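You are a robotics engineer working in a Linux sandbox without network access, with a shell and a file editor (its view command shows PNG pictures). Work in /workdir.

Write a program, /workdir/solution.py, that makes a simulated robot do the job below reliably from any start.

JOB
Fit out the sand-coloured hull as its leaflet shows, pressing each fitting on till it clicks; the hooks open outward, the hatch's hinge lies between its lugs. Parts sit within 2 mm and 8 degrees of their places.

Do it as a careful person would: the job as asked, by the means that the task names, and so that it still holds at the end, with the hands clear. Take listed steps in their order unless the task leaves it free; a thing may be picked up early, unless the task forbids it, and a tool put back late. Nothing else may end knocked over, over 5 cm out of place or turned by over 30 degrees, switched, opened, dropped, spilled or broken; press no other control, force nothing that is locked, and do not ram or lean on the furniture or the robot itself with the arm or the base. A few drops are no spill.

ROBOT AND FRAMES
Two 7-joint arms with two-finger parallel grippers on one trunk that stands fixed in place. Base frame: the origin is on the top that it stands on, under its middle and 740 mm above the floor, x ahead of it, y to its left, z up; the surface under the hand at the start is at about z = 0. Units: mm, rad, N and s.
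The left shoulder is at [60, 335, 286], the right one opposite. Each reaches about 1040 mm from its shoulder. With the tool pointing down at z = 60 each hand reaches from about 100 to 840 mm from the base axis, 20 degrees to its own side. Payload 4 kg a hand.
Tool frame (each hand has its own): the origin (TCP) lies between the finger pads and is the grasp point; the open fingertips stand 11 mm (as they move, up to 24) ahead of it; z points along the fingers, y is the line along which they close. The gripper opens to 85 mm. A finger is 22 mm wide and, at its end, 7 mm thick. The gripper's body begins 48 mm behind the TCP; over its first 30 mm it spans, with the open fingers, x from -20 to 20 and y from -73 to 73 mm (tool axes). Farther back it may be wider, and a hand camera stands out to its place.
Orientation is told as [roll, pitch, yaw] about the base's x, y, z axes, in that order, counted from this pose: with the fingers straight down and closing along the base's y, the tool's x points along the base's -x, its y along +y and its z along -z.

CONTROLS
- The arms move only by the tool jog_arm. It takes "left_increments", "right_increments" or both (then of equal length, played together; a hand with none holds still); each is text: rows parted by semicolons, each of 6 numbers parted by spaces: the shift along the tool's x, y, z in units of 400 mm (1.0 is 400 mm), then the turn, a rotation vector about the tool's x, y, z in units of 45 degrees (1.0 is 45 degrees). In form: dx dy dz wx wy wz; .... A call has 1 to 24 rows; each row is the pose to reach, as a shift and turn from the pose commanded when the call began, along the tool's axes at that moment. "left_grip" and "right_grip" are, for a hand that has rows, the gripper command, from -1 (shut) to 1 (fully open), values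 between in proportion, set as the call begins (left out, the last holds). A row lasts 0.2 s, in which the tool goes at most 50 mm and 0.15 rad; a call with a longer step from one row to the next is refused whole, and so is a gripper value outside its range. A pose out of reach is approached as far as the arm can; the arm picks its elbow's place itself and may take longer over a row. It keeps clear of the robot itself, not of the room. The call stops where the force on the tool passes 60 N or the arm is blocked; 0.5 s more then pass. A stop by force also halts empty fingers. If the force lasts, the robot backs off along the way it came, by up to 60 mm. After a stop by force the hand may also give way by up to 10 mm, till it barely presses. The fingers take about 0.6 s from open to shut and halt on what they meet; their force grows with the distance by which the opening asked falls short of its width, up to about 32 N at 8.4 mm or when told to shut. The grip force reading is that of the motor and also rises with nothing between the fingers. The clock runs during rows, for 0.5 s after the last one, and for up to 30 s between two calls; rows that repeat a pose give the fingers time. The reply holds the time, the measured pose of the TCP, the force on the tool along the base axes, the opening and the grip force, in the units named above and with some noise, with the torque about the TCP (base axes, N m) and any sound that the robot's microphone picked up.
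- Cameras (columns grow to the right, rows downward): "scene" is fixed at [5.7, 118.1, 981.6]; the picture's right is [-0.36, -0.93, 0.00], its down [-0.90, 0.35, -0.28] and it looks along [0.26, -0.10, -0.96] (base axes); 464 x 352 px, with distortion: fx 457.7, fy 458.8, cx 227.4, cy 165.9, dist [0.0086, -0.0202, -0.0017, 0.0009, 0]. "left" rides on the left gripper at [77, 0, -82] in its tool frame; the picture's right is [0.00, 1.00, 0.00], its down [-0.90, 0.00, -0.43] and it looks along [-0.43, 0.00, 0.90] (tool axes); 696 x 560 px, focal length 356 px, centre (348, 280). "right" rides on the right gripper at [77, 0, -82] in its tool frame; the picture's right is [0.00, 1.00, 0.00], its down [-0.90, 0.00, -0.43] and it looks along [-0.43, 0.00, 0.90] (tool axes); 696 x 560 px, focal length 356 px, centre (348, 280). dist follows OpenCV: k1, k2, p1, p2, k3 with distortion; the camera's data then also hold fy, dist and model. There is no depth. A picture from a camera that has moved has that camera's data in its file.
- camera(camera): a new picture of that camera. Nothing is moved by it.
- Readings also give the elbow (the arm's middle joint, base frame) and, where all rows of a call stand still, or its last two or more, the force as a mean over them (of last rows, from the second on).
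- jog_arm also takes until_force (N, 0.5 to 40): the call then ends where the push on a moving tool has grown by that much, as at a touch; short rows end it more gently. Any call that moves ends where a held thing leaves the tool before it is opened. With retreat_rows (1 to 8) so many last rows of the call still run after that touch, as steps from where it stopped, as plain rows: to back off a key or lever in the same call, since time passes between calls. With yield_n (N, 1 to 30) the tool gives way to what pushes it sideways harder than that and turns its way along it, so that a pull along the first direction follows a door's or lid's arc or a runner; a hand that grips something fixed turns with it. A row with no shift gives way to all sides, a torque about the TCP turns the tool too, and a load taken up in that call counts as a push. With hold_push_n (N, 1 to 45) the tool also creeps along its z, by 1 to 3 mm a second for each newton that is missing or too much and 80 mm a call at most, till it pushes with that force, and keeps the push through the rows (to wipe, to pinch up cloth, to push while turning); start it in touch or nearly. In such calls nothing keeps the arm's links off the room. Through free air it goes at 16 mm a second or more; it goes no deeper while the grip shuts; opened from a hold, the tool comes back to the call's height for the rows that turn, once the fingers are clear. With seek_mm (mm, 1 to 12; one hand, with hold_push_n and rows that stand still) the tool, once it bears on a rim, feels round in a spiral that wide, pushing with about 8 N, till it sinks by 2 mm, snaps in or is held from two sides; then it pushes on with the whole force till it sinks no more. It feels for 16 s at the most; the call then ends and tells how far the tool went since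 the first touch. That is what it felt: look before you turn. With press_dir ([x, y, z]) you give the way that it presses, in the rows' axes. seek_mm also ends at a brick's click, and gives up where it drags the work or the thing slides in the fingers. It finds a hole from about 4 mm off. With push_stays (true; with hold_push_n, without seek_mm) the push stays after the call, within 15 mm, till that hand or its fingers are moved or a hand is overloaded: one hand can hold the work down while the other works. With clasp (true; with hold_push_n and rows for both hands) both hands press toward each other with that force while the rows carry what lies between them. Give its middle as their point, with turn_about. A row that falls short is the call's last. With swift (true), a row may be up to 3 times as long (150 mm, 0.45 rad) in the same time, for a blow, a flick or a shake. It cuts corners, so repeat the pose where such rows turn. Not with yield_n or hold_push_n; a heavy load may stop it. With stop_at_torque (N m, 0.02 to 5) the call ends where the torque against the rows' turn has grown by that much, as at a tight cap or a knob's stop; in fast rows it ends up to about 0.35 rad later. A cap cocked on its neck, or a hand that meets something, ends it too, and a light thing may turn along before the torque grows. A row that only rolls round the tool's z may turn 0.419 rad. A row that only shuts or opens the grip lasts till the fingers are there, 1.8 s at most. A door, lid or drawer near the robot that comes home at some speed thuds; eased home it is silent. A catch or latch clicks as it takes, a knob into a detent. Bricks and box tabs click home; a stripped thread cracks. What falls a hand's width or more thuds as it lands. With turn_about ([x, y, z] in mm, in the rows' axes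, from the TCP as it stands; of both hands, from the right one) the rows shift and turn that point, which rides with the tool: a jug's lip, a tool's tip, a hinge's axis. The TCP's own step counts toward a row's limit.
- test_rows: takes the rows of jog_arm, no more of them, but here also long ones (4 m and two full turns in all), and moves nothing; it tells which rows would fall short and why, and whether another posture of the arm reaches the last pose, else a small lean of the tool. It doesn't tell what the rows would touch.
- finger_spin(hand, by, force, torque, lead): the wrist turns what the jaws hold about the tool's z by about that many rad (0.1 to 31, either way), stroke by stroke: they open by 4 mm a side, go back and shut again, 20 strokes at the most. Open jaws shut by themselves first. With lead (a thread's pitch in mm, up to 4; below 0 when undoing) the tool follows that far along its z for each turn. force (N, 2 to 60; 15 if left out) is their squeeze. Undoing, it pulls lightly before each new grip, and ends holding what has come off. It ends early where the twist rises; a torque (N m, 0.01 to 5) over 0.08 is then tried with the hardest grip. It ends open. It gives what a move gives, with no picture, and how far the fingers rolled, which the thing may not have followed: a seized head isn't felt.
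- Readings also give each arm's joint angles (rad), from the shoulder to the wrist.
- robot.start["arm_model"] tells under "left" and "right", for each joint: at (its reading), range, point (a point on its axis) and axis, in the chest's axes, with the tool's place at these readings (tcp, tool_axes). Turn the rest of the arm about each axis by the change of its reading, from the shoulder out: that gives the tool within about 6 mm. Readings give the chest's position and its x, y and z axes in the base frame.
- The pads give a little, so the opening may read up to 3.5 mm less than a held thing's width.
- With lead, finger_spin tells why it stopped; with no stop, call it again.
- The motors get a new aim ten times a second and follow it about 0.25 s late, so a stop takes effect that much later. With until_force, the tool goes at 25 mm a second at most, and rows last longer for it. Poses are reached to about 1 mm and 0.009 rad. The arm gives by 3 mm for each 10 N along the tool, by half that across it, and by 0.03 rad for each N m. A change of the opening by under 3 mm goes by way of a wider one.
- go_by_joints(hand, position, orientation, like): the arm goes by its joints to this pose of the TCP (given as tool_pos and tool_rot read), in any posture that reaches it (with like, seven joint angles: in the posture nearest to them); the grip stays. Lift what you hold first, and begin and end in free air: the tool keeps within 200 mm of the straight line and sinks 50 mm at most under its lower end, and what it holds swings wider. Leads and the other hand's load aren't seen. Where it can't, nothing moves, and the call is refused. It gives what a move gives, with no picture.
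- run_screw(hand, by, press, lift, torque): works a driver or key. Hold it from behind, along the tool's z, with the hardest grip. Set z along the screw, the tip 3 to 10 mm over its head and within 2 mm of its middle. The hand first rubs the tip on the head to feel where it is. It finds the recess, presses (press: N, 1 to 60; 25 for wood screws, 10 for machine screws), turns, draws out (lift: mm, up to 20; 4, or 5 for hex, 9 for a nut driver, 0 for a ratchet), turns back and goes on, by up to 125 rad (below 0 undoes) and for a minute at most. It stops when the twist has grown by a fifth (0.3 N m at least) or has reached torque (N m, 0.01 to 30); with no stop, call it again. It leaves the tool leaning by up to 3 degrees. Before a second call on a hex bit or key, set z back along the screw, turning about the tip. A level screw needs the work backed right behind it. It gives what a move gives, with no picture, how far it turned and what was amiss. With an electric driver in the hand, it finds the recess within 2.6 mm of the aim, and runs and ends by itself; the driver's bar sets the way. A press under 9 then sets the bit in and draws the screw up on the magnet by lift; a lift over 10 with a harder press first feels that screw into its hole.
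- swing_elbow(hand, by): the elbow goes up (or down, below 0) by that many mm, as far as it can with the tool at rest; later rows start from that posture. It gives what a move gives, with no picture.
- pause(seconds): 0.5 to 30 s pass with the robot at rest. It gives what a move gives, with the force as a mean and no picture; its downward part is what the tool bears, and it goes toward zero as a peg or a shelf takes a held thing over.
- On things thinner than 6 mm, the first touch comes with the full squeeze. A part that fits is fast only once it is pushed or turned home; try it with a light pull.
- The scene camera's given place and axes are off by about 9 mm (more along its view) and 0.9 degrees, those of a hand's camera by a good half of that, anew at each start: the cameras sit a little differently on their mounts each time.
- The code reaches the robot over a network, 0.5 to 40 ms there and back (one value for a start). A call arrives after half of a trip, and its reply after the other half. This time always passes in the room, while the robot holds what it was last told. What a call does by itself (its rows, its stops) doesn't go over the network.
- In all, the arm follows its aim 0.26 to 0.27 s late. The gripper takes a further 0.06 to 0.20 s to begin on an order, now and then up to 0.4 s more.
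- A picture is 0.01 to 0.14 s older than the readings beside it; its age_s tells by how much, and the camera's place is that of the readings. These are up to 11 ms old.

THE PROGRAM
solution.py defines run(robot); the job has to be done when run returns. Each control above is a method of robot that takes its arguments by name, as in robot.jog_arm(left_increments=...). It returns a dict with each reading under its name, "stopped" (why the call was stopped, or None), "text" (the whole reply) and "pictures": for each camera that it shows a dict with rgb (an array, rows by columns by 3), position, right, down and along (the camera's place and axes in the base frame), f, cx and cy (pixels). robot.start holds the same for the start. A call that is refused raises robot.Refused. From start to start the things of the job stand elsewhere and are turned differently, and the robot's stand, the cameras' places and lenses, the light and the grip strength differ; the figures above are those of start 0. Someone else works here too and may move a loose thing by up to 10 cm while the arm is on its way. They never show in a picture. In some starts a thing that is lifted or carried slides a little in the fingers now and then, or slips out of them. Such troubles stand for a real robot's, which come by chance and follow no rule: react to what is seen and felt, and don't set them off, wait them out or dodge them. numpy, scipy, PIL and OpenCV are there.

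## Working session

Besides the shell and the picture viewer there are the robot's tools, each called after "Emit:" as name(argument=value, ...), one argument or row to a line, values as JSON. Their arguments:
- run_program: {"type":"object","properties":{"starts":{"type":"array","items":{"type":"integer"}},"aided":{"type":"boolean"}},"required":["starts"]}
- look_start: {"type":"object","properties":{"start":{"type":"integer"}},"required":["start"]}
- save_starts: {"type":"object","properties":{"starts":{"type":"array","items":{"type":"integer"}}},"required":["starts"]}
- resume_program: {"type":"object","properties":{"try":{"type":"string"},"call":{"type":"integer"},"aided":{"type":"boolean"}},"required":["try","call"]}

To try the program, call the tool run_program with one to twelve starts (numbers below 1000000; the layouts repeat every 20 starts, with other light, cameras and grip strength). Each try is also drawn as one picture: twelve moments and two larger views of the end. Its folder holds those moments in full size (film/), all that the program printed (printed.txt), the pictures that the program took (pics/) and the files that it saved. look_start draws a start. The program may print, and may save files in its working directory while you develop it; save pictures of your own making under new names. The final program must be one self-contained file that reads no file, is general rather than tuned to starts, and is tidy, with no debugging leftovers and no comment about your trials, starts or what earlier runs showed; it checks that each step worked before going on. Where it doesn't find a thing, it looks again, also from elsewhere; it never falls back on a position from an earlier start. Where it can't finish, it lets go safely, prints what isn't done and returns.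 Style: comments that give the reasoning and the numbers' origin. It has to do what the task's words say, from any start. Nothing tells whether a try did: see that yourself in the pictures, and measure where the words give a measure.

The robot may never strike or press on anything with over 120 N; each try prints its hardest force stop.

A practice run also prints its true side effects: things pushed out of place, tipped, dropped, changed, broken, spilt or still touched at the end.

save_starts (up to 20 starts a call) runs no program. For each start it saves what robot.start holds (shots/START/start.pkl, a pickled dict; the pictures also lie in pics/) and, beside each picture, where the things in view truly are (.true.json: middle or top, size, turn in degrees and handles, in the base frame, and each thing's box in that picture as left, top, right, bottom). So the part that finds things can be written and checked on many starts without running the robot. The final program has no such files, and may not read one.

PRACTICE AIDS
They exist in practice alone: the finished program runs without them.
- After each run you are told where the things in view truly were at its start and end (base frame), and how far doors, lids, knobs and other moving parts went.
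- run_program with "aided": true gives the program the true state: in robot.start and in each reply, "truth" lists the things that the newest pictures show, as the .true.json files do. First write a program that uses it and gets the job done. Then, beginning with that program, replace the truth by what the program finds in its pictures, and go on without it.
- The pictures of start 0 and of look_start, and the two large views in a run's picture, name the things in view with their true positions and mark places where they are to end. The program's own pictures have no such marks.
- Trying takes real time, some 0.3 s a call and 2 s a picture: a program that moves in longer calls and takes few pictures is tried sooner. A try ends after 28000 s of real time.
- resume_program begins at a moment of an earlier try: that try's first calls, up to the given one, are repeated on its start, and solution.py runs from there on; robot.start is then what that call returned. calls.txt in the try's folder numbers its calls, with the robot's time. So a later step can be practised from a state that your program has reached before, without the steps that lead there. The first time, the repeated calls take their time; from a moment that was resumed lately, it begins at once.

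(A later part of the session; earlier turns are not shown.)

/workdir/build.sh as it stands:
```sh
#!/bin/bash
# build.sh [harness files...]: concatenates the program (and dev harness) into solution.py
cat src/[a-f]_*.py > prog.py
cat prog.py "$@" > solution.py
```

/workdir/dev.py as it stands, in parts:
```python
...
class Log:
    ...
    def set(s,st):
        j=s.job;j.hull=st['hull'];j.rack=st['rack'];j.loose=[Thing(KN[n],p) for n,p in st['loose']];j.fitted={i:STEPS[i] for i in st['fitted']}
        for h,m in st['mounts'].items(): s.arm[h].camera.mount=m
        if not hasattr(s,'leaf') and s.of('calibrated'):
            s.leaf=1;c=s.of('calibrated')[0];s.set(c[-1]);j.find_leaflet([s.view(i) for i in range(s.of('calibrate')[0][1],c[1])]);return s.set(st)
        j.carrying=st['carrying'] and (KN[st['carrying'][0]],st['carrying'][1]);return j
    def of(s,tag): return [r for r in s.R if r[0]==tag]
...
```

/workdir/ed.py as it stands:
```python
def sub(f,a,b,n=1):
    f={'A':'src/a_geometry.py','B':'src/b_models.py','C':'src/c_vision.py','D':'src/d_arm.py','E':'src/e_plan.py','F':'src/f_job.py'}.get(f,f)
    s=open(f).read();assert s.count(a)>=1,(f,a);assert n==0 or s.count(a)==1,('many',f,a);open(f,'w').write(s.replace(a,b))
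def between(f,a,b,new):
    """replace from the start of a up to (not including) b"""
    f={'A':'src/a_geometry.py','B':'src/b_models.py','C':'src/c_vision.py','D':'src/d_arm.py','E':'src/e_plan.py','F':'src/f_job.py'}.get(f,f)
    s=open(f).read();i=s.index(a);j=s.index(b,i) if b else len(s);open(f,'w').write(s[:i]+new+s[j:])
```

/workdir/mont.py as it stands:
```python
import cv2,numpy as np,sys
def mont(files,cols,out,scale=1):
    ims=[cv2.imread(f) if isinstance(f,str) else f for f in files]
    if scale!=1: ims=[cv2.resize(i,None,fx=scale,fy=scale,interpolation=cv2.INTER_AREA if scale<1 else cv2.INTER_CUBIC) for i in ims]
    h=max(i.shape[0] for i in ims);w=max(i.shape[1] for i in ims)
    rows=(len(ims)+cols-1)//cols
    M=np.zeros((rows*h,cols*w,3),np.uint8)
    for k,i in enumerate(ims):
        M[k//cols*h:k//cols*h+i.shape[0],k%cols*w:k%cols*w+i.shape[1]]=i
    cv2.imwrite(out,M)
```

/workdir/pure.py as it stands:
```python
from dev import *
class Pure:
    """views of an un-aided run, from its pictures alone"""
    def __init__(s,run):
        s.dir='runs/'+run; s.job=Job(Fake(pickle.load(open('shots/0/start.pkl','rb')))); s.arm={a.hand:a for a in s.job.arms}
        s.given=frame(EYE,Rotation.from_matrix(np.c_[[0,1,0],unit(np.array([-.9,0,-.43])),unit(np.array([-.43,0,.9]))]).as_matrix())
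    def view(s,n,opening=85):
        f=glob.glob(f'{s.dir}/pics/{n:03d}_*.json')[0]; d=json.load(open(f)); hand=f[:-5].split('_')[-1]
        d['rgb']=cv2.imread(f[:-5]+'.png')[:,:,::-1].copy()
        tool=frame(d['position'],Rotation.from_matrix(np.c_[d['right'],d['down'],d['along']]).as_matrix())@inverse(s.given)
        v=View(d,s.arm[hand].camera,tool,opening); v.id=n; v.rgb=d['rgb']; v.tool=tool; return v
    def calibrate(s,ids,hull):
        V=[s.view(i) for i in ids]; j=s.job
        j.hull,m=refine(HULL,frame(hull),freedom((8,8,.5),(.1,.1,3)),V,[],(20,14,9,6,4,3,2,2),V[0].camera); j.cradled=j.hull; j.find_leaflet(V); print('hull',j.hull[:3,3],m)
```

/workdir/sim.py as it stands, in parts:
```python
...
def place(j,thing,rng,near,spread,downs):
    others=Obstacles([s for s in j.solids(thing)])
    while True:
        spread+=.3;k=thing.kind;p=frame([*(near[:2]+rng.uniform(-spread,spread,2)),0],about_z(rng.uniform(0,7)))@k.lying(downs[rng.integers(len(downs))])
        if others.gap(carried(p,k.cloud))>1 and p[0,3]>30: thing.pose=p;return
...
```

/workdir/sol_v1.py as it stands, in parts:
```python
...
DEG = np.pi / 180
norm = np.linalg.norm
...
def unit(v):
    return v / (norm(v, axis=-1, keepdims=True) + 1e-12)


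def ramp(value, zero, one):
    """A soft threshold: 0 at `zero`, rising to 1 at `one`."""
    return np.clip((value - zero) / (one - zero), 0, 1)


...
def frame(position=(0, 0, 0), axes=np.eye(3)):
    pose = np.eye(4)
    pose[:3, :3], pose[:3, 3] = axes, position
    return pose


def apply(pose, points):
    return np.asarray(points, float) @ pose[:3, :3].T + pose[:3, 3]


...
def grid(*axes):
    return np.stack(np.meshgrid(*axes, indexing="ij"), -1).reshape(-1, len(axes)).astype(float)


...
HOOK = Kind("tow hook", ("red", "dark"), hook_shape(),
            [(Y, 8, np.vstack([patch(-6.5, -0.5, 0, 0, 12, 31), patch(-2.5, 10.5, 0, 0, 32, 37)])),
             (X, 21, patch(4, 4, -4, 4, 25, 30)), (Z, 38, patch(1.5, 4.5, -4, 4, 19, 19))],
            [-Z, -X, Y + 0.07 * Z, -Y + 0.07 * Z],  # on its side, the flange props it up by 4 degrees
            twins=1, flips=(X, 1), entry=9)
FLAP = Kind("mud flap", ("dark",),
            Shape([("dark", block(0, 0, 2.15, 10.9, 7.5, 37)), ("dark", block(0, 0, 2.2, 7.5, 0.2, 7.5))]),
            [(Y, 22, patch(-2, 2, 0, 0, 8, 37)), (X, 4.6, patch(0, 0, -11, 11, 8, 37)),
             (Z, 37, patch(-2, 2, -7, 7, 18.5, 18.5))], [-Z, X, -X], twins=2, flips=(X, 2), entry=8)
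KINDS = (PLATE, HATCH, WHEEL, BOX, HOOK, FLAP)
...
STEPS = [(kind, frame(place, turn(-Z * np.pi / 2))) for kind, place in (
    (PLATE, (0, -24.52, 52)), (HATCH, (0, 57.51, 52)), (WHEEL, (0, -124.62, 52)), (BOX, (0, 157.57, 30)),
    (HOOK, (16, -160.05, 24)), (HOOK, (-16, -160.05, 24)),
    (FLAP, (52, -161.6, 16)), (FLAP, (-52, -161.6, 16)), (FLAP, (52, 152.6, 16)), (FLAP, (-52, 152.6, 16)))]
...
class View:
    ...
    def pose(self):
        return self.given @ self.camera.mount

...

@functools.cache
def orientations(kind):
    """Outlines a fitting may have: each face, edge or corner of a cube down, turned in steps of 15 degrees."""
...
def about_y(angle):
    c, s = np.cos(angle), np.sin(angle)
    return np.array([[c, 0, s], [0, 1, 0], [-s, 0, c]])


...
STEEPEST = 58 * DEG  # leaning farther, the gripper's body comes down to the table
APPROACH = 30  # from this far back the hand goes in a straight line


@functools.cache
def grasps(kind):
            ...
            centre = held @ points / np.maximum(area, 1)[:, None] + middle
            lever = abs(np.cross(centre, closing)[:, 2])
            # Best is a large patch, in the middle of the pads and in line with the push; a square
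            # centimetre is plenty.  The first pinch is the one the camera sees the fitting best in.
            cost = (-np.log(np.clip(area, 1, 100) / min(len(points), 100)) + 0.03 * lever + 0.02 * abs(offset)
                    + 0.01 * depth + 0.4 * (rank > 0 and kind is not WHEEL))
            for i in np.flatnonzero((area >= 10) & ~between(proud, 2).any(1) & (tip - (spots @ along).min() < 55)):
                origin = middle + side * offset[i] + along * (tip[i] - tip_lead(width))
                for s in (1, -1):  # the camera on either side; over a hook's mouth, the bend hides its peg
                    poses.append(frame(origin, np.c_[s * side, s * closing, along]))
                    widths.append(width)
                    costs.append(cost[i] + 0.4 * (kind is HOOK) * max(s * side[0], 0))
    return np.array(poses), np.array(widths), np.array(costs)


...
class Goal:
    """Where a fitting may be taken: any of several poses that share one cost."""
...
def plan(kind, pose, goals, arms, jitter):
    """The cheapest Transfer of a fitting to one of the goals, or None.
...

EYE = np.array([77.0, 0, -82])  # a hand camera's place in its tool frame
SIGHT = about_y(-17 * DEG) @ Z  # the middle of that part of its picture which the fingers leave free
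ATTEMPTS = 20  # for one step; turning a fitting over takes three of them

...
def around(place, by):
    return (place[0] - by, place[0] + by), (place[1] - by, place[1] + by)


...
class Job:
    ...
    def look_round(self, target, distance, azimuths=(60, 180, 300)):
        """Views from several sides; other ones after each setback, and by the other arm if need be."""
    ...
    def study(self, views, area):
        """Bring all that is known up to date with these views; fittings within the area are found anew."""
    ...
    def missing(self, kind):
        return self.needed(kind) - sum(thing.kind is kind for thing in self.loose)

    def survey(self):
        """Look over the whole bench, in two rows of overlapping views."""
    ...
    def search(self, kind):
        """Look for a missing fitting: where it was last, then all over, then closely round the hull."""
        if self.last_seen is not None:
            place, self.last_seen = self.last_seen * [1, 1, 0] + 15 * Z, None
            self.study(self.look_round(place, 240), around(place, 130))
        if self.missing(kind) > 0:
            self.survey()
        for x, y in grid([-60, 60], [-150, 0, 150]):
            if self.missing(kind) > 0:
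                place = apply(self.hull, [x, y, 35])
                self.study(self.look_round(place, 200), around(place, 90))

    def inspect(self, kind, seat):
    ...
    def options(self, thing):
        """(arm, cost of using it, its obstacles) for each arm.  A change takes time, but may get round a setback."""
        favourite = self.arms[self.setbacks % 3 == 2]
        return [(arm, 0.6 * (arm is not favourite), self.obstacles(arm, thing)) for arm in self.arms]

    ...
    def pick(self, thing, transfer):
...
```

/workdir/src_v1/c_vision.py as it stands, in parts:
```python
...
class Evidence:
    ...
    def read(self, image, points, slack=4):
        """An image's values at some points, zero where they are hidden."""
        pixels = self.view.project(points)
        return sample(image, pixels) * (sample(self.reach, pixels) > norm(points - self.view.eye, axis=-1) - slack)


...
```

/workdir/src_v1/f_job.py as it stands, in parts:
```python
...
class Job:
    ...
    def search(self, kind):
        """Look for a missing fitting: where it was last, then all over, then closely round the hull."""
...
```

Emit:
run_program(
  starts=[1336,1357,1378,1399],
  aided=false,
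)

```text
start 1336: the program ran to its end; ended at 938 s after 501 calls; force stops 0; side effects: none; picture: runs/034_start1336/film.png
truly, at the start (base frame, mm): large mud flap middle [177.0, 219.0, 27.0], turned -105.0 degrees; large mud flap middle [168.0, 184.0, 27.0], turned -105.0 degrees; large mud flap middle [158.0, 149.0, 27.0], turned -105.0 degrees; large mud flap middle [149.0, 115.0, 27.0], turned -105.0 degrees; large tow hook middle [183.0, -11.0, 19.0], turned -106.0 degrees; large tow hook middle [129.0, 42.0, 26.0], turned -105.0 degrees; large spare wheel middle [342.0, 325.0, 7.0], turned 17.0 degrees; large armour plate middle [199.0, -167.0, 5.0], turned -62.0 degrees; large hatch cover middle [114.0, -30.0, 6.0], turned 0.0 degrees; large stowage box middle [308.0, -186.0, 11.0], turned 27.0 degrees; leaflet middle [514.0, 14.0, 133.0], turned -88.0 degrees; large sand-coloured hull middle [315.0, 65.0, 36.0], turned -90.0 degrees; fittings rack middle [154.0, 132.0, 8.0], turned -105.0 degrees; toothed drive wheel middle [381.0, -268.0, 10.0], turned -90.0 degrees; road wheel middle [309.0, -268.0, 10.0], turned -90.0 degrees; road wheel middle [237.0, -268.0, 10.0], turned -90.0 degrees
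truly, at the end (base frame, mm): large mud flap middle [367.0, 217.0, 35.0], turned -91.0 degrees; large mud flap middle [263.0, 216.0, 35.0], turned -90.0 degrees; large mud flap middle [264.0, -98.0, 35.0], turned -90.0 degrees; large mud flap middle [368.0, -97.0, 35.0], turned -90.0 degrees; large tow hook middle [332.0, -99.0, 43.0], turned -90.0 degrees; large tow hook middle [300.0, -99.0, 43.0], turned -90.0 degrees; large spare wheel middle [315.0, -60.0, 59.0], turned -73.0 degrees; large armour plate middle [315.0, 40.0, 57.0], turned -90.0 degrees; large hatch cover middle [315.0, 127.0, 58.0], turned -90.0 degrees; large stowage box middle [315.0, 222.0, 41.0], turned 90.0 degrees
Note: heard: pop
All ten fittings have clicked on and sit in their places.

start 1357: the program ran to its end; ended at 1218 s after 592 calls; force stops 0; side effects: none; picture: runs/034_start1357/film.png
truly, at the start (base frame, mm): large mud flap middle [288.0, 253.0, 27.0], turned -90.0 degrees; large mud flap middle [288.0, 217.0, 27.0], turned -90.0 degrees; large mud flap middle [288.0, 181.0, 27.0], turned -90.0 degrees; large mud flap middle [289.0, 145.0, 27.0], turned -90.0 degrees; large tow hook middle [231.0, 40.0, 19.0], turned 88.0 degrees; large tow hook middle [310.0, 96.0, 24.0], turned 66.0 degrees; large spare wheel middle [149.0, -165.0, 7.0], turned -4.0 degrees; large armour plate middle [271.0, -120.0, 5.0], turned -155.0 degrees; large hatch cover middle [202.0, -35.0, 6.0], turned -179.0 degrees; large stowage box middle [201.0, 198.0, 11.0], turned -39.0 degrees; large sand-coloured hull middle [415.0, 65.0, 36.0], turned -90.0 degrees; fittings rack middle [289.0, 163.0, 8.0], turned -90.0 degrees; leaflet middle [612.0, -15.0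, 133.0], turned -89.0 degrees; road wheel middle [337.0, -268.0, 10.0], turned -90.0 degrees; road wheel middle [409.0, -268.0, 10.0], turned -90.0 degrees; road wheel middle [265.0, -268.0, 10.0], turned -90.0 degrees
truly, at the end (base frame, mm): large mud flap middle [363.0, 217.0, 35.0], turned -90.0 degrees; large mud flap middle [467.0, 217.0, 35.0], turned -90.0 degrees; large mud flap middle [364.0, -97.0, 35.0], turned -90.0 degrees; large mud flap middle [468.0, -97.0, 35.0], turned -90.0 degrees; large tow hook middle [400.0, -98.0, 43.0], turned -89.0 degrees; large tow hook middle [432.0, -98.0, 43.0], turned -90.0 degrees; large spare wheel middle [416.0, -60.0, 59.0], turned -54.0 degrees; large armour plate middle [415.0, 40.0, 57.0], turned -90.0 degrees; large hatch cover middle [415.0, 127.0, 58.0], turned -90.0 degrees; large stowage box middle [415.0, 222.0, 41.0], turned 90.0 degrees
Note: armour plate: it is no longer where it was
Note: tow hook: it slipped out of the fingers
All ten fittings have clicked on and sit in their places.

start 1378: the program ran to its end; ended at 1022 s after 586 calls; force stops 0; side effects: none; picture: runs/034_start1378/film.png
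truly, at the start (base frame, mm): large mud flap middle [260.0, 284.0, 27.0], turned -83.0 degrees; large mud flap middle [264.0, 249.0, 27.0], turned -83.0 degrees; large mud flap middle [269.0, 213.0, 27.0], turned -83.0 degrees; large mud flap middle [273.0, 177.0, 27.0], turned -83.0 degrees; large tow hook middle [278.0, 138.0, 26.0], turned -83.0 degrees; large tow hook middle [315.0, 75.0, 7.0], turned 27.0 degrees; large spare wheel middle [193.0, 113.0, 7.0], turned 140.0 degrees; large armour plate middle [333.0, -180.0, 5.0], turned -1.0 degrees; large hatch cover middle [168.0, 190.0, 6.0], turned -162.0 degrees; large stowage box middle [256.0, -143.0, 11.0], turned -84.0 degrees; large sand-coloured hull middle [415.0, 65.0, 36.0], turned -90.0 degrees; leaflet middle [624.0, 83.0, 133.0], turned -91.0 degrees; fittings rack middle [271.0, 195.0, 8.0], turned -83.0 degrees; road wheel middle [409.0, -268.0, 10.0], turned -90.0 degrees; road wheel middle [337.0, -268.0, 10.0], turned -90.0 degrees; toothed drive wheel middle [481.0, -268.0, 10.0], turned -90.0 degrees
truly, at the end (base frame, mm): large mud flap middle [364.0, 217.0, 35.0], turned -91.0 degrees; large mud flap middle [468.0, 217.0, 35.0], turned -93.0 degrees; large mud flap middle [363.0, -97.0, 35.0], turned -91.0 degrees; large mud flap middle [467.0, -97.0, 35.0], turned -91.0 degrees; large tow hook middle [399.0, -98.0, 43.0], turned -90.0 degrees; large tow hook middle [431.0, -98.0, 43.0], turned -90.0 degrees; large spare wheel middle [415.0, -60.0, 59.0], turned 123.0 degrees; large armour plate middle [415.0, 40.0, 57.0], turned 90.0 degrees; large hatch cover middle [415.0, 127.0, 58.0], turned -90.0 degrees; large stowage box middle [416.0, 222.0, 41.0], turned -90.0 degrees
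Note: stowage box: it is no longer where it was
All ten fittings have clicked on and sit in their places.

start 1399: the program ran to its end; ended at 1193 s after 636 calls; force stops 0; side effects: none; picture: runs/034_start1399/film.png
truly, at the start (base frame, mm): large mud flap middle [276.0, 295.0, 27.0], turned -109.0 degrees; large mud flap middle [265.0, 261.0, 27.0], turned -109.0 degrees; large mud flap middle [253.0, 227.0, 27.0], turned -109.0 degrees; large mud flap middle [241.0, 193.0, 27.0], turned -109.0 degrees; large tow hook middle [228.0, 156.0, 26.0], turned -109.0 degrees; large tow hook middle [228.0, 7.0, 19.0], turned 15.0 degrees; large spare wheel middle [300.0, -26.0, 7.0], turned 134.0 degrees; large armour plate middle [74.0, -206.0, 5.0], turned 159.0 degrees; large hatch cover middle [132.0, -113.0, 6.0], turned -61.0 degrees; large stowage box middle [294.0, -140.0, 11.0], turned 64.0 degrees; large sand-coloured hull middle [415.0, 65.0, 36.0], turned -90.0 degrees; fittings rack middle [247.0, 210.0, 8.0], turned -109.0 degrees; leaflet middle [633.0, 125.0, 133.0], turned -88.0 degrees; road wheel middle [409.0, -268.0, 10.0], turned -90.0 degrees; road wheel middle [337.0, -268.0, 10.0], turned -90.0 degrees; toothed drive wheel middle [481.0, -268.0, 10.0], turned -90.0 degrees
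truly, at the end (base frame, mm): large mud flap middle [467.0, 216.0, 35.0], turned -90.0 degrees; large mud flap middle [363.0, 216.0, 35.0], turned -90.0 degrees; large mud flap middle [363.0, -98.0, 35.0], turned 90.0 degrees; large mud flap middle [467.0, -98.0, 35.0], turned -90.0 degrees; large tow hook middle [399.0, -99.0, 43.0], turned -90.0 degrees; large tow hook middle [431.0, -99.0, 43.0], turned -90.0 degrees; large spare wheel middle [415.0, -61.0, 59.0], turned 122.0 degrees; large armour plate middle [415.0, 39.0, 57.0], turned -90.0 degrees; large hatch cover middle [415.0, 126.0, 58.0], turned -90.0 degrees; large stowage box middle [415.0, 221.0, 41.0], turned 90.0 degrees
Note: armour plate: it slipped out of the fingers
Note: tow hook: it slipped out of the fingers
All ten fittings have clicked on and sit in their places.
```

```bash
cd /workdir; python fin.py 033_start1294; cp v/m3.png v/m5.png; cat runs/03[1-4]_start1*/printed.txt | sed 's/Note: [a-z]* [a-z]*: it/it/' | sort | uniq -c; for k in "slipped" "pop" "does not sit" "no longer" "leant\|thud\|crack"; do echo "$k: $(grep -l "$k" runs/03[1-4]_start1*/printed.txt | wc -l) tries"; done; md5sum solution.py prog.py
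python - <<'E'
import cv2,glob,numpy as np
rows=[cv2.resize(cv2.imread('v/m5.png'),(1320,330))]
for run in ('033_start1294','031_start1021'):
    F=sorted(glob.glob(f'runs/{run}/pics/*.png'))[-34:-6]
    T=[]
    for f in F:
        im=cv2.resize(cv2.imread(f)[130:430,198:498],(132,132),interpolation=cv2.INTER_AREA); cv2.putText(im,f.split('/')[-1][:3],(2,12),0,.4,(0,255,255),1); T.append(im)
    T+= [T[0]*0]*2
    rows+=[np.hstack(T[i:i+10]) for i in (0,10,20)]
cv2.imwrite('v/m3.png',np.vstack(rows))
E
```

```text
033_start1294 hull [415.5  65.5   0.2] 0.90
   plate 0.1/1.6/0 m0.9 | cover 0.1/1.2/0 m0.8 | wheel 0.1/1.2/2 m0.8 | box 0.6/0.4/3 m0.9 | hook 0.7/1.4/2 m0.9 | hook 0.5/1.3/2 m0.9 | flap 0.2/0.4/3 m0.9 | flap 0.2/0.4/1 m0.8 | flap 0.3/1.1/0 m0.9 | flap 0.2/0.9/1 m0.9
     20 All ten fittings have clicked on and sit in their places.
     15 Note: heard: pop
      2 it does not sit on its place
      5 it is no longer where it was
      1 it is not to be found
     12 it slipped out of the fingers
slipped: 10 tries
pop: 11 tries
does not sit: 2 tries
no longer: 5 tries
leant\|thud\|crack: 0 tries
fc08db288766913f8f942716d974bc41  solution.py
fc08db288766913f8f942716d974bc41  prog.py
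```

View /workdir/v/m3.png

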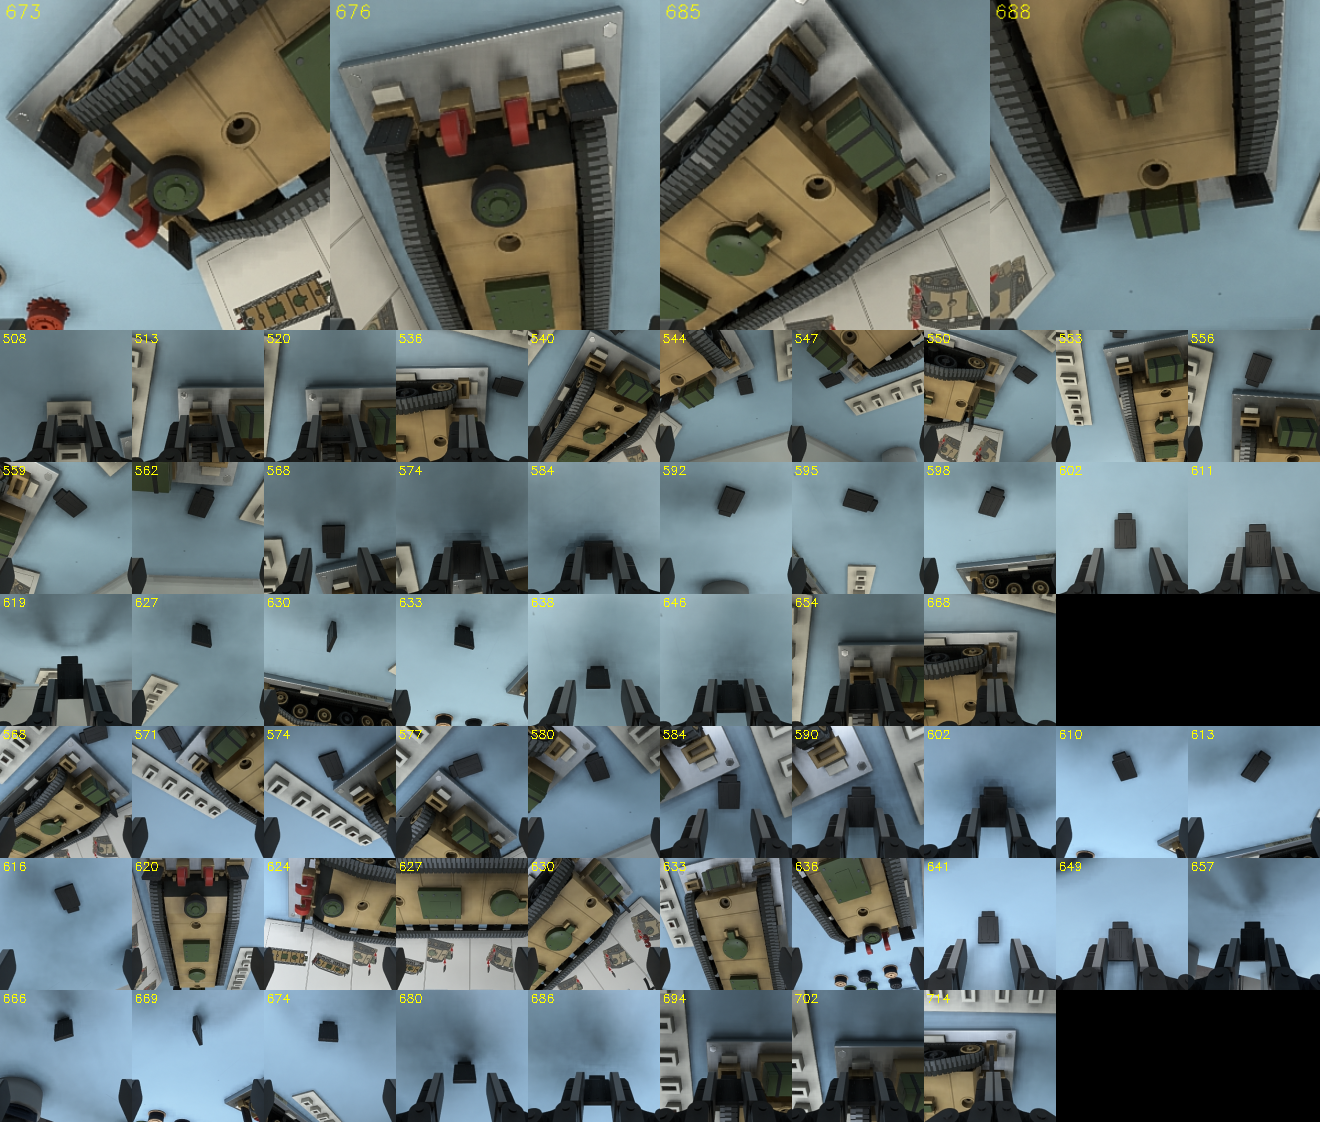

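```bash
cd /workdir; python - <<'E'
import re,glob,collections,numpy as np
S=collections.defaultdict(list)
for f in sorted(glob.glob('runs/02[4-9]*/trace.txt')+glob.glob('runs/030*/trace.txt')):
    for blk in open(f).read().split('== attempt ')[1:]:
        if not blk.startswith('mud flap'): continue
        seat=re.match(r'mud flap \[(.*?)\]',blk).group(1).split()
        m=re.search(r'plan \S+ (\w+) seat w (\S+) tip \[(.*?)\] tilt (\d+)/(\d+) cam \[(.*?)\]',blk)
        if not m: continue
        cam=np.array(m.group(6).split(),float)
        ms=re.findall(r'measure \d+ w \S+ m (\S+) a \S+ \[.*?\] err \[(.*?)\] yaw \S+ tilt (\d+)/(\d+)',blk)
        if len(ms)<2: continue
        e=np.array(ms[1][1].split(),float)
        S[(seat[1][:4],seat[0],m.group(2),int(m.group(5))*int(np.sign(cam[2]) or 1),int(np.sign(cam[1])))].append((float(ms[1][0]),abs(e[2]),max(int(ms[1][2]),int(ms[1][3])),'push 14' in blk,'pop' in blk))
for k in sorted(S):
    a=np.array(S[k],float); print(k,len(a),'m %.2f  |ez| mean %.1f max %.1f  tilt mean %.1f max %d  push14 %d pop %d'%(a[:,0].mean(),a[:,1].mean(),a[:,1].max(),a[:,2].mean(),a[:,2].max(),a[:,3].sum(),a[:,4].sum()))
E
```

```text
('-161', '-52.', '22.0', -50, -1) 2 m 0.78  |ez| mean 0.3 max 0.5  tilt mean 2.0 max 2  push14 0 pop 0
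('-161', '-52.', '22.0', -40, -1) 2 m 0.71  |ez| mean 0.2 max 0.2  tilt mean 2.0 max 2  push14 1 pop 1
('-161', '-52.', '22.0', -20, 1) 3 m 0.87  |ez| mean 1.0 max 1.7  tilt mean 2.3 max 3  push14 0 pop 1
('-161', '-52.', '22.0', -10, -1) 2 m 0.79  |ez| mean 0.3 max 0.4  tilt mean 2.0 max 2  push14 0 pop 0
('-161', '-52.', '22.0', 0, -1) 11 m 0.74  |ez| mean 0.7 max 1.3  tilt mean 1.6 max 2  push14 1 pop 1
('-161', '-52.', '22.0', 0, 1) 3 m 0.82  |ez| mean 0.2 max 0.5  tilt mean 1.3 max 2  push14 0 pop 0
('-161', '-52.', '22.0', 10, -1) 1 m 0.73  |ez| mean 0.5 max 0.5  tilt mean 2.0 max 2  push14 0 pop 1
('-161', '-52.', '22.0', 10, 1) 4 m 0.72  |ez| mean 1.3 max 2.5  tilt mean 4.8 max 7  push14 1 pop 0
('-161', '-52.', '22.0', 20, 1) 1 m 0.78  |ez| mean 0.9 max 0.9  tilt mean 1.0 max 1  push14 0 pop 0
('-161', '-52.', '4.6', 0, 0) 1 m 0.88  |ez| mean 0.1 max 0.1  tilt mean 1.0 max 1  push14 0 pop 0
('-161', '52.', '22.0', -50, -1) 1 m 0.73  |ez| mean 0.1 max 0.1  tilt mean 1.0 max 1  push14 0 pop 0
('-161', '52.', '22.0', -40, -1) 1 m 0.67  |ez| mean 2.4 max 2.4  tilt mean 16.0 max 16  push14 1 pop 1
('-161', '52.', '22.0', -10, -1) 3 m 0.74  |ez| mean 1.0 max 1.3  tilt mean 2.3 max 3  push14 0 pop 1
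('-161', '52.', '22.0', -10, 1) 3 m 0.87  |ez| mean 0.5 max 0.7  tilt mean 2.0 max 2  push14 0 pop 1
('-161', '52.', '22.0', 0, -1) 9 m 0.76  |ez| mean 0.6 max 1.1  tilt mean 1.7 max 2  push14 0 pop 5
('-161', '52.', '22.0', 0, 1) 8 m 0.85  |ez| mean 0.5 max 0.9  tilt mean 1.4 max 2  push14 0 pop 3
('-161', '52.', '22.0', 10, 1) 1 m 0.81  |ez| mean 2.1 max 2.1  tilt mean 0.0 max 0  push14 0 pop 0
('-161', '52.', '22.0', 50, 1) 4 m 0.64  |ez| mean 1.5 max 2.5  tilt mean 1.0 max 2  push14 0 pop 0
('152.', '-52.', '22.0', -20, -1) 4 m 0.85  |ez| mean 0.5 max 0.9  tilt mean 1.5 max 2  push14 0 pop 3
('152.', '-52.', '22.0', -10, -1) 2 m 0.86  |ez| mean 0.5 max 0.8  tilt mean 2.0 max 2  push14 0 pop 2
('152.', '-52.', '22.0', -10, 1) 1 m 0.67  |ez| mean 0.9 max 0.9  tilt mean 1.0 max 1  push14 0 pop 1
('152.', '-52.', '22.0', 0, -1) 7 m 0.84  |ez| mean 0.4 max 0.7  tilt mean 1.0 max 1  push14 0 pop 5
('152.', '-52.', '22.0', 0, 1) 7 m 0.71  |ez| mean 0.4 max 0.9  tilt mean 1.4 max 2  push14 0 pop 4
('152.', '-52.', '22.0', 10, 1) 3 m 0.70  |ez| mean 0.6 max 0.9  tilt mean 1.3 max 2  push14 0 pop 2
('152.', '-52.', '22.0', 20, 1) 1 m 0.54  |ez| mean 4.1 max 4.1  tilt mean 8.0 max 8  push14 1 pop 0
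('152.', '-52.', '4.6', -10, 0) 5 m 0.82  |ez| mean 0.4 max 1.1  tilt mean 2.8 max 4  push14 0 pop 3
('152.', '-52.', '4.6', 40, 0) 1 m 0.74  |ez| mean 0.6 max 0.6  tilt mean 2.0 max 2  push14 0 pop 1
('152.', '52.', '22.0', -30, -1) 3 m 0.82  |ez| mean 0.8 max 1.0  tilt mean 2.0 max 2  push14 0 pop 1
('152.', '52.', '22.0', -20, -1) 5 m 0.86  |ez| mean 0.6 max 0.9  tilt mean 2.0 max 2  push14 0 pop 2
('152.', '52.', '22.0', -20, 1) 1 m 0.69  |ez| mean 1.1 max 1.1  tilt mean 3.0 max 3  push14 0 pop 0
('152.', '52.', '22.0', -10, -1) 7 m 0.86  |ez| mean 0.5 max 1.2  tilt mean 1.6 max 2  push14 0 pop 0
('152.', '52.', '22.0', -10, 1) 3 m 0.74  |ez| mean 0.6 max 1.0  tilt mean 1.7 max 2  push14 0 pop 1
('152.', '52.', '22.0', 0, 1) 2 m 0.74  |ez| mean 0.6 max 0.7  tilt mean 1.5 max 2  push14 0 pop 1
('152.', '52.', '22.0', 10, 1) 6 m 0.80  |ez| mean 0.4 max 0.9  tilt mean 1.0 max 2  push14 0 pop 1
('152.', '52.', '4.6', -10, 0) 3 m 0.68  |ez| mean 0.6 max 1.6  tilt mean 2.7 max 4  push14 1 pop 0
```

```bash
cd /workdir; python - <<'E'
from ed import *
sub('F','''EYE = np.array([77.0, 0, -82])  # a hand camera's place in its tool frame
SIGHT = about_y(-17 * DEG) @ Z  # the middle of that part of its picture which the fingers leave free
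''','''SIGHT = about_y(-17 * DEG) @ Z  # the middle of that part of a hand's picture which the fingers leave free
''')
sub('E','''APPROACH = 30  # from this far back the hand goes in a straight line
''','''APPROACH = 30  # from this far back the hand goes in a straight line
EYE = np.array([77.0, 0, -82])  # a hand camera's place in its tool frame
''')
sub('E','''                for s in (1, -1):  # the camera on either side; over a hook's mouth, the bend hides its peg
                    poses.append(frame(origin, np.c_[s * side, s * closing, along]))
                    widths.append(width)
                    costs.append(cost[i] + 0.4 * (kind is HOOK) * max(s * side[0], 0))
''','''                for s in (1, -1):  # the camera on either side
                    poses.append(frame(origin, np.c_[s * side, s * closing, along]))
                    widths.append(width)
                    costs.append(cost[i] + blindness(kind, poses[-1]))
''')
sub('E','''@functools.cache
def grasps(kind):''','''def blindness(kind, grasp):
    """A cost for a hold in which the hand's camera cannot tell well where the fitting's foot is."""
    if kind is HOOK:  # from over its mouth, the bend hides its peg
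        return 0.4 * max(grasp[0, 0], 0)
    if kind is FLAP:  # seen nearly end-on, a millimetre of error in its outline makes four in its height
        slant = np.arccos(abs(unit(apply(grasp, EYE) - kind.shape.middle)[2]))
        return ramp(slant, 35 * DEG, 15 * DEG)
    return 0


@functools.cache
def grasps(kind):''')
sub('F','''            self.survey()
        for x, y in grid([-60, 60], [-150, 0, 150]):''','''            self.survey()
        for thing in list(self.loose):  # one too many of another kind may be this one, mistaken from afar
            if self.missing(kind) > 0 > self.missing(thing.kind):
                with contextlib.suppress(Setback):
                    self.study(self.look_round(thing.middle, 180), around(thing.middle, 24))
        for x, y in grid([-60, 60], [-150, 0, 150]):''')
E
./build.sh; cat > m4.py <<'E'
from dev import *
import sol_v1 as old
t=time.time(); [grasps(k) for k in KINDS]; print('grasps %.1fs'%(time.time()-t))
for a,b in zip(KINDS,old.KINDS): print(a.name, abs(grasps(a)[2]-old.grasps(b)[2]).max(), end='; ')
print()
newc=grasps(FLAP)[2]-old.grasps(old.FLAP)[2]
for run in ('030_start301','030_start217','030_start311','029_start214','029_start206','028_start105'):
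    L=Log(run); seen=set(); out=[]
    for r in L.of('studied'):
        st=r[-1]; n=len(st['fitted'])
        if n<6 or n>9 or n in seen or len(r[1])!=3: continue
        seen.add(n); j=L.set(st); kind,seat=STEPS[n]; place=(j.hull@seat)[:3,3]
        T=[t for t in j.loose if t.kind is FLAP]
        if not T: continue
        th=min(T,key=lambda t:norm(t.middle-place)); s=''
        for jit in (-newc,0*newc):
            p=plan(kind,th.pose,[Goal(0,[j.hull@seat@tw],seat=True) for tw in kind.twins],j.options(th),jit)
            if p is None: s+=' none'; continue
            t1=p.place.pose@p.grasp
            s+=' %s w%.0f %+.0f c%.1f'%(p.arm.hand[0],p.width,np.arccos(-t1[2,2].clip(-1,1))/DEG*np.sign(t1[2,0]),p.place.cost+p.pick.cost)
        out.append(s)
    print(run,' |'.join(out))
E
python m4.py
```

```text
grasps 13.1s
armour plate 0.0; hatch cover 0.0; spare wheel 0.0; stowage box 0.0; tow hook 0.0; mud flap 1.0000000000000004; 
030_start301  l w22 +0 c0.1 l w22 -0 c0.1 | l w22 +10 c0.1 l w22 -10 c0.1 | l w22 +20 c0.1 l w22 -20 c0.1 | l w22 +20 c0.1 l w22 -20 c0.1
030_start217  l w22 +0 c0.1 l w22 -0 c0.1 | l w22 -0 c0.1 l w22 -0 c0.1 | l w22 -10 c0.1 l w22 -10 c0.1 | l w22 -10 c0.1 l w22 -10 c0.1
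030_start311  l w22 +0 c0.1 l w22 -0 c0.1 | l w22 +10 c0.1 l w22 -10 c0.1 | l w22 -20 c0.1 l w22 -20 c0.1 | l w22 -20 c0.1 l w22 -20 c0.1
029_start214  l w22 -0 c0.1 l w22 +0 c0.1 | l w22 +0 c0.1 l w22 +0 c0.1 | l w22 -10 c0.1 l w22 -10 c0.1 | l w22 +20 c0.1 l w22 -20 c0.1
029_start206  l w22 -10 c0.1 l w22 -10 c0.1 | l w22 -10 c0.1 l w22 -10 c0.1 | l w22 -20 c0.1 l w22 -20 c0.1 | l w22 -30 c0.1 l w22 -30 c0.1
028_start105  l w22 -10 c0.1 l w22 -10 c0.1 | l w22 -20 c0.1 l w22 -20 c0.1 | l w22 -20 c0.1 l w22 -20 c0.1 | l w5 -10 c0.2 l w5 -10 c0.2
```

```bash
cd /workdir; python - <<'E'
import time,prog,sol_v1
for m in (sol_v1,prog):
    out=[]
    for k in m.KINDS:
        t=time.time(); g=m.grasps(k); out.append('%s %d %.1fs'%(k.name,len(g[0]),time.time()-t))
    print(out)
E
sed -n '/__main__\|argv/,$p' sim.py | head -50; awk 'length>120' solution.py; nproc
```

```text
['armour plate 65662 1.8s', 'hatch cover 99032 2.4s', 'spare wheel 151838 3.2s', 'stowage box 72426 1.2s', 'tow hook 51316 0.7s', 'mud flap 69050 1.0s']
['armour plate 65662 1.1s', 'hatch cover 99032 1.3s', 'spare wheel 151838 3.2s', 'stowage box 72426 1.5s', 'tow hook 51316 0.7s', 'mud flap 69050 1.9s']
if __name__=='__main__':
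  seed,mode=int(sys.argv[1]),int(sys.argv[2])
  for lay in map(int,sys.argv[3:]):
    j=make(lay,seed,mode);t0=time.time()
    if mode==1:
        for t in j.loose:
            if t.pose[2,3]<3 and t.pose[2,2]>.9: place(j,t,j.rng,t.middle,75,[-Z])
    try: j.work()
    except Setback as e: j.log.append('STOP %s'%e)
    print(lay,len(j.fitted),'%.0fs'%(time.time()-t0),j.link.robot.n,[a.hand[0] for a in j.arms if a.camera.calibrated],' | '.join(j.log),flush=True)
2
```

```bash
cd /workdir; sed -n 1,200p sim.py | grep -n "mode" | cut -c1-200; (timeout 540 python sim.py 11 2 1 14 3 > s_a.txt 2>&1 &) ; timeout 540 python sim.py 12 2 16 10 7 > s_b.txt 2>&1; sleep 20; cut -c1-600 s_a.txt s_b.txt
```

```text
1:# offline planning test: sim.py seed mode layouts...   mode: 0 plain, 1 moved, 2 dropped
71:        if s.mode==2 and s.rng.random()<.4 and not s.dropped:
87:def make(lay,seed,mode):
88:    b=Bot();j=J(b);b.arm={a.hand:a for a in j.arms};j.hull,j.rack,j.loose=layout(lay);j.log=[];j.mode=mode;j.rng=np.random.default_rng(seed*100+lay);j.seed,j.lay=seed,lay
91:  seed,mode=int(sys.argv[1]),int(sys.argv[2])
93:    j=make(lay,seed,mode);t0=time.time()
94:    if mode==1:
Note: hatch cover: 
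Note: spare wheel: 
Note: tow hook: 
Note: mud flap: 
1 10 58s 374 ['r', 'l'] [hatch cover z-1 at [297. 129.]] | picks 4 | [spare wheel z0 at [267. 103.]] | [tow hook z1 at [259. 149.]] | [mud flap z0 at [316. 100.]]
Note: armour plate: 
Note: stowage box: 
Note: tow hook: 
Note: mud flap: 
Note: mud flap: 
14 10 77s 423 ['r', 'l'] [armour plate z0 at [311.  13.]] | picks 3 | [stowage box z0 at [288. -18.]] | picks 3 | [tow hook z1 at [280. -50.]] | [mud flap z0 at [315.  83.]] | [mud flap z1 at [359. 283.]]
Note: armour plate: 
Note: spare wheel: 
Note: stowage box: 
Note: mud flap: 
Note: mud flap: 
3 10 150s 382 ['r', 'l'] [armour plate z0 at [308. -81.]] | picks 3 | [spare wheel z-0 at [316.  -5.]] | [stowage box z-1 at [196. 154.]] | picks 3 | [mud flap z1 at [302. 101.]] | [mud flap z1 at [366. 265.]]
Note: armour plate: 
Note: hatch cover: 
Note: stowage box: 
Note: tow hook: 
16 10 83s 473 ['l', 'r'] [armour plate z0 at [214. -55.]] | picks 3 | [hatch cover z-1 at [217. 102.]] | picks 5 | [stowage box z0 at [217. 208.]] | picks 3 | [tow hook z1 at [164.  29.]]
Note: armour plate: 
Note: hatch cover: 
Note: spare wheel: 
Note: stowage box: 
Note: mud flap: 
Note: mud flap: 
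10 10 200s 504 ['l', 'r'] [armour plate z-1 at [180. 224.]] | picks 3 | [hatch cover z0 at [284. 304.]] | [spare wheel z0 at [338. 461.]] | picks 3 | [stowage box z0 at [320. 342.]] | picks 4 | [mud flap z0 at [429.  44.]] | picks 3 | [mud flap z1 at [504. 398.]]
Note: armour plate: 
Note: hatch cover: 
Note: spare wheel: 
Note: stowage box: 
Note: mud flap: 
Note: mud flap: 
Note: mud flap: 
7 10 68s 442 ['r', 'l'] [armour plate z0 at [ 317. -142.]] | [hatch cover z0 at [323.  39.]] | [spare wheel z0 at [318.  94.]] | [stowage box z0 at [465. 272.]] | picks 3 | [mud flap z1 at [310. 102.]] | [mud flap z1 at [370. 298.]] | [mud flap z0 at [293. 350.]] | picks 4
```

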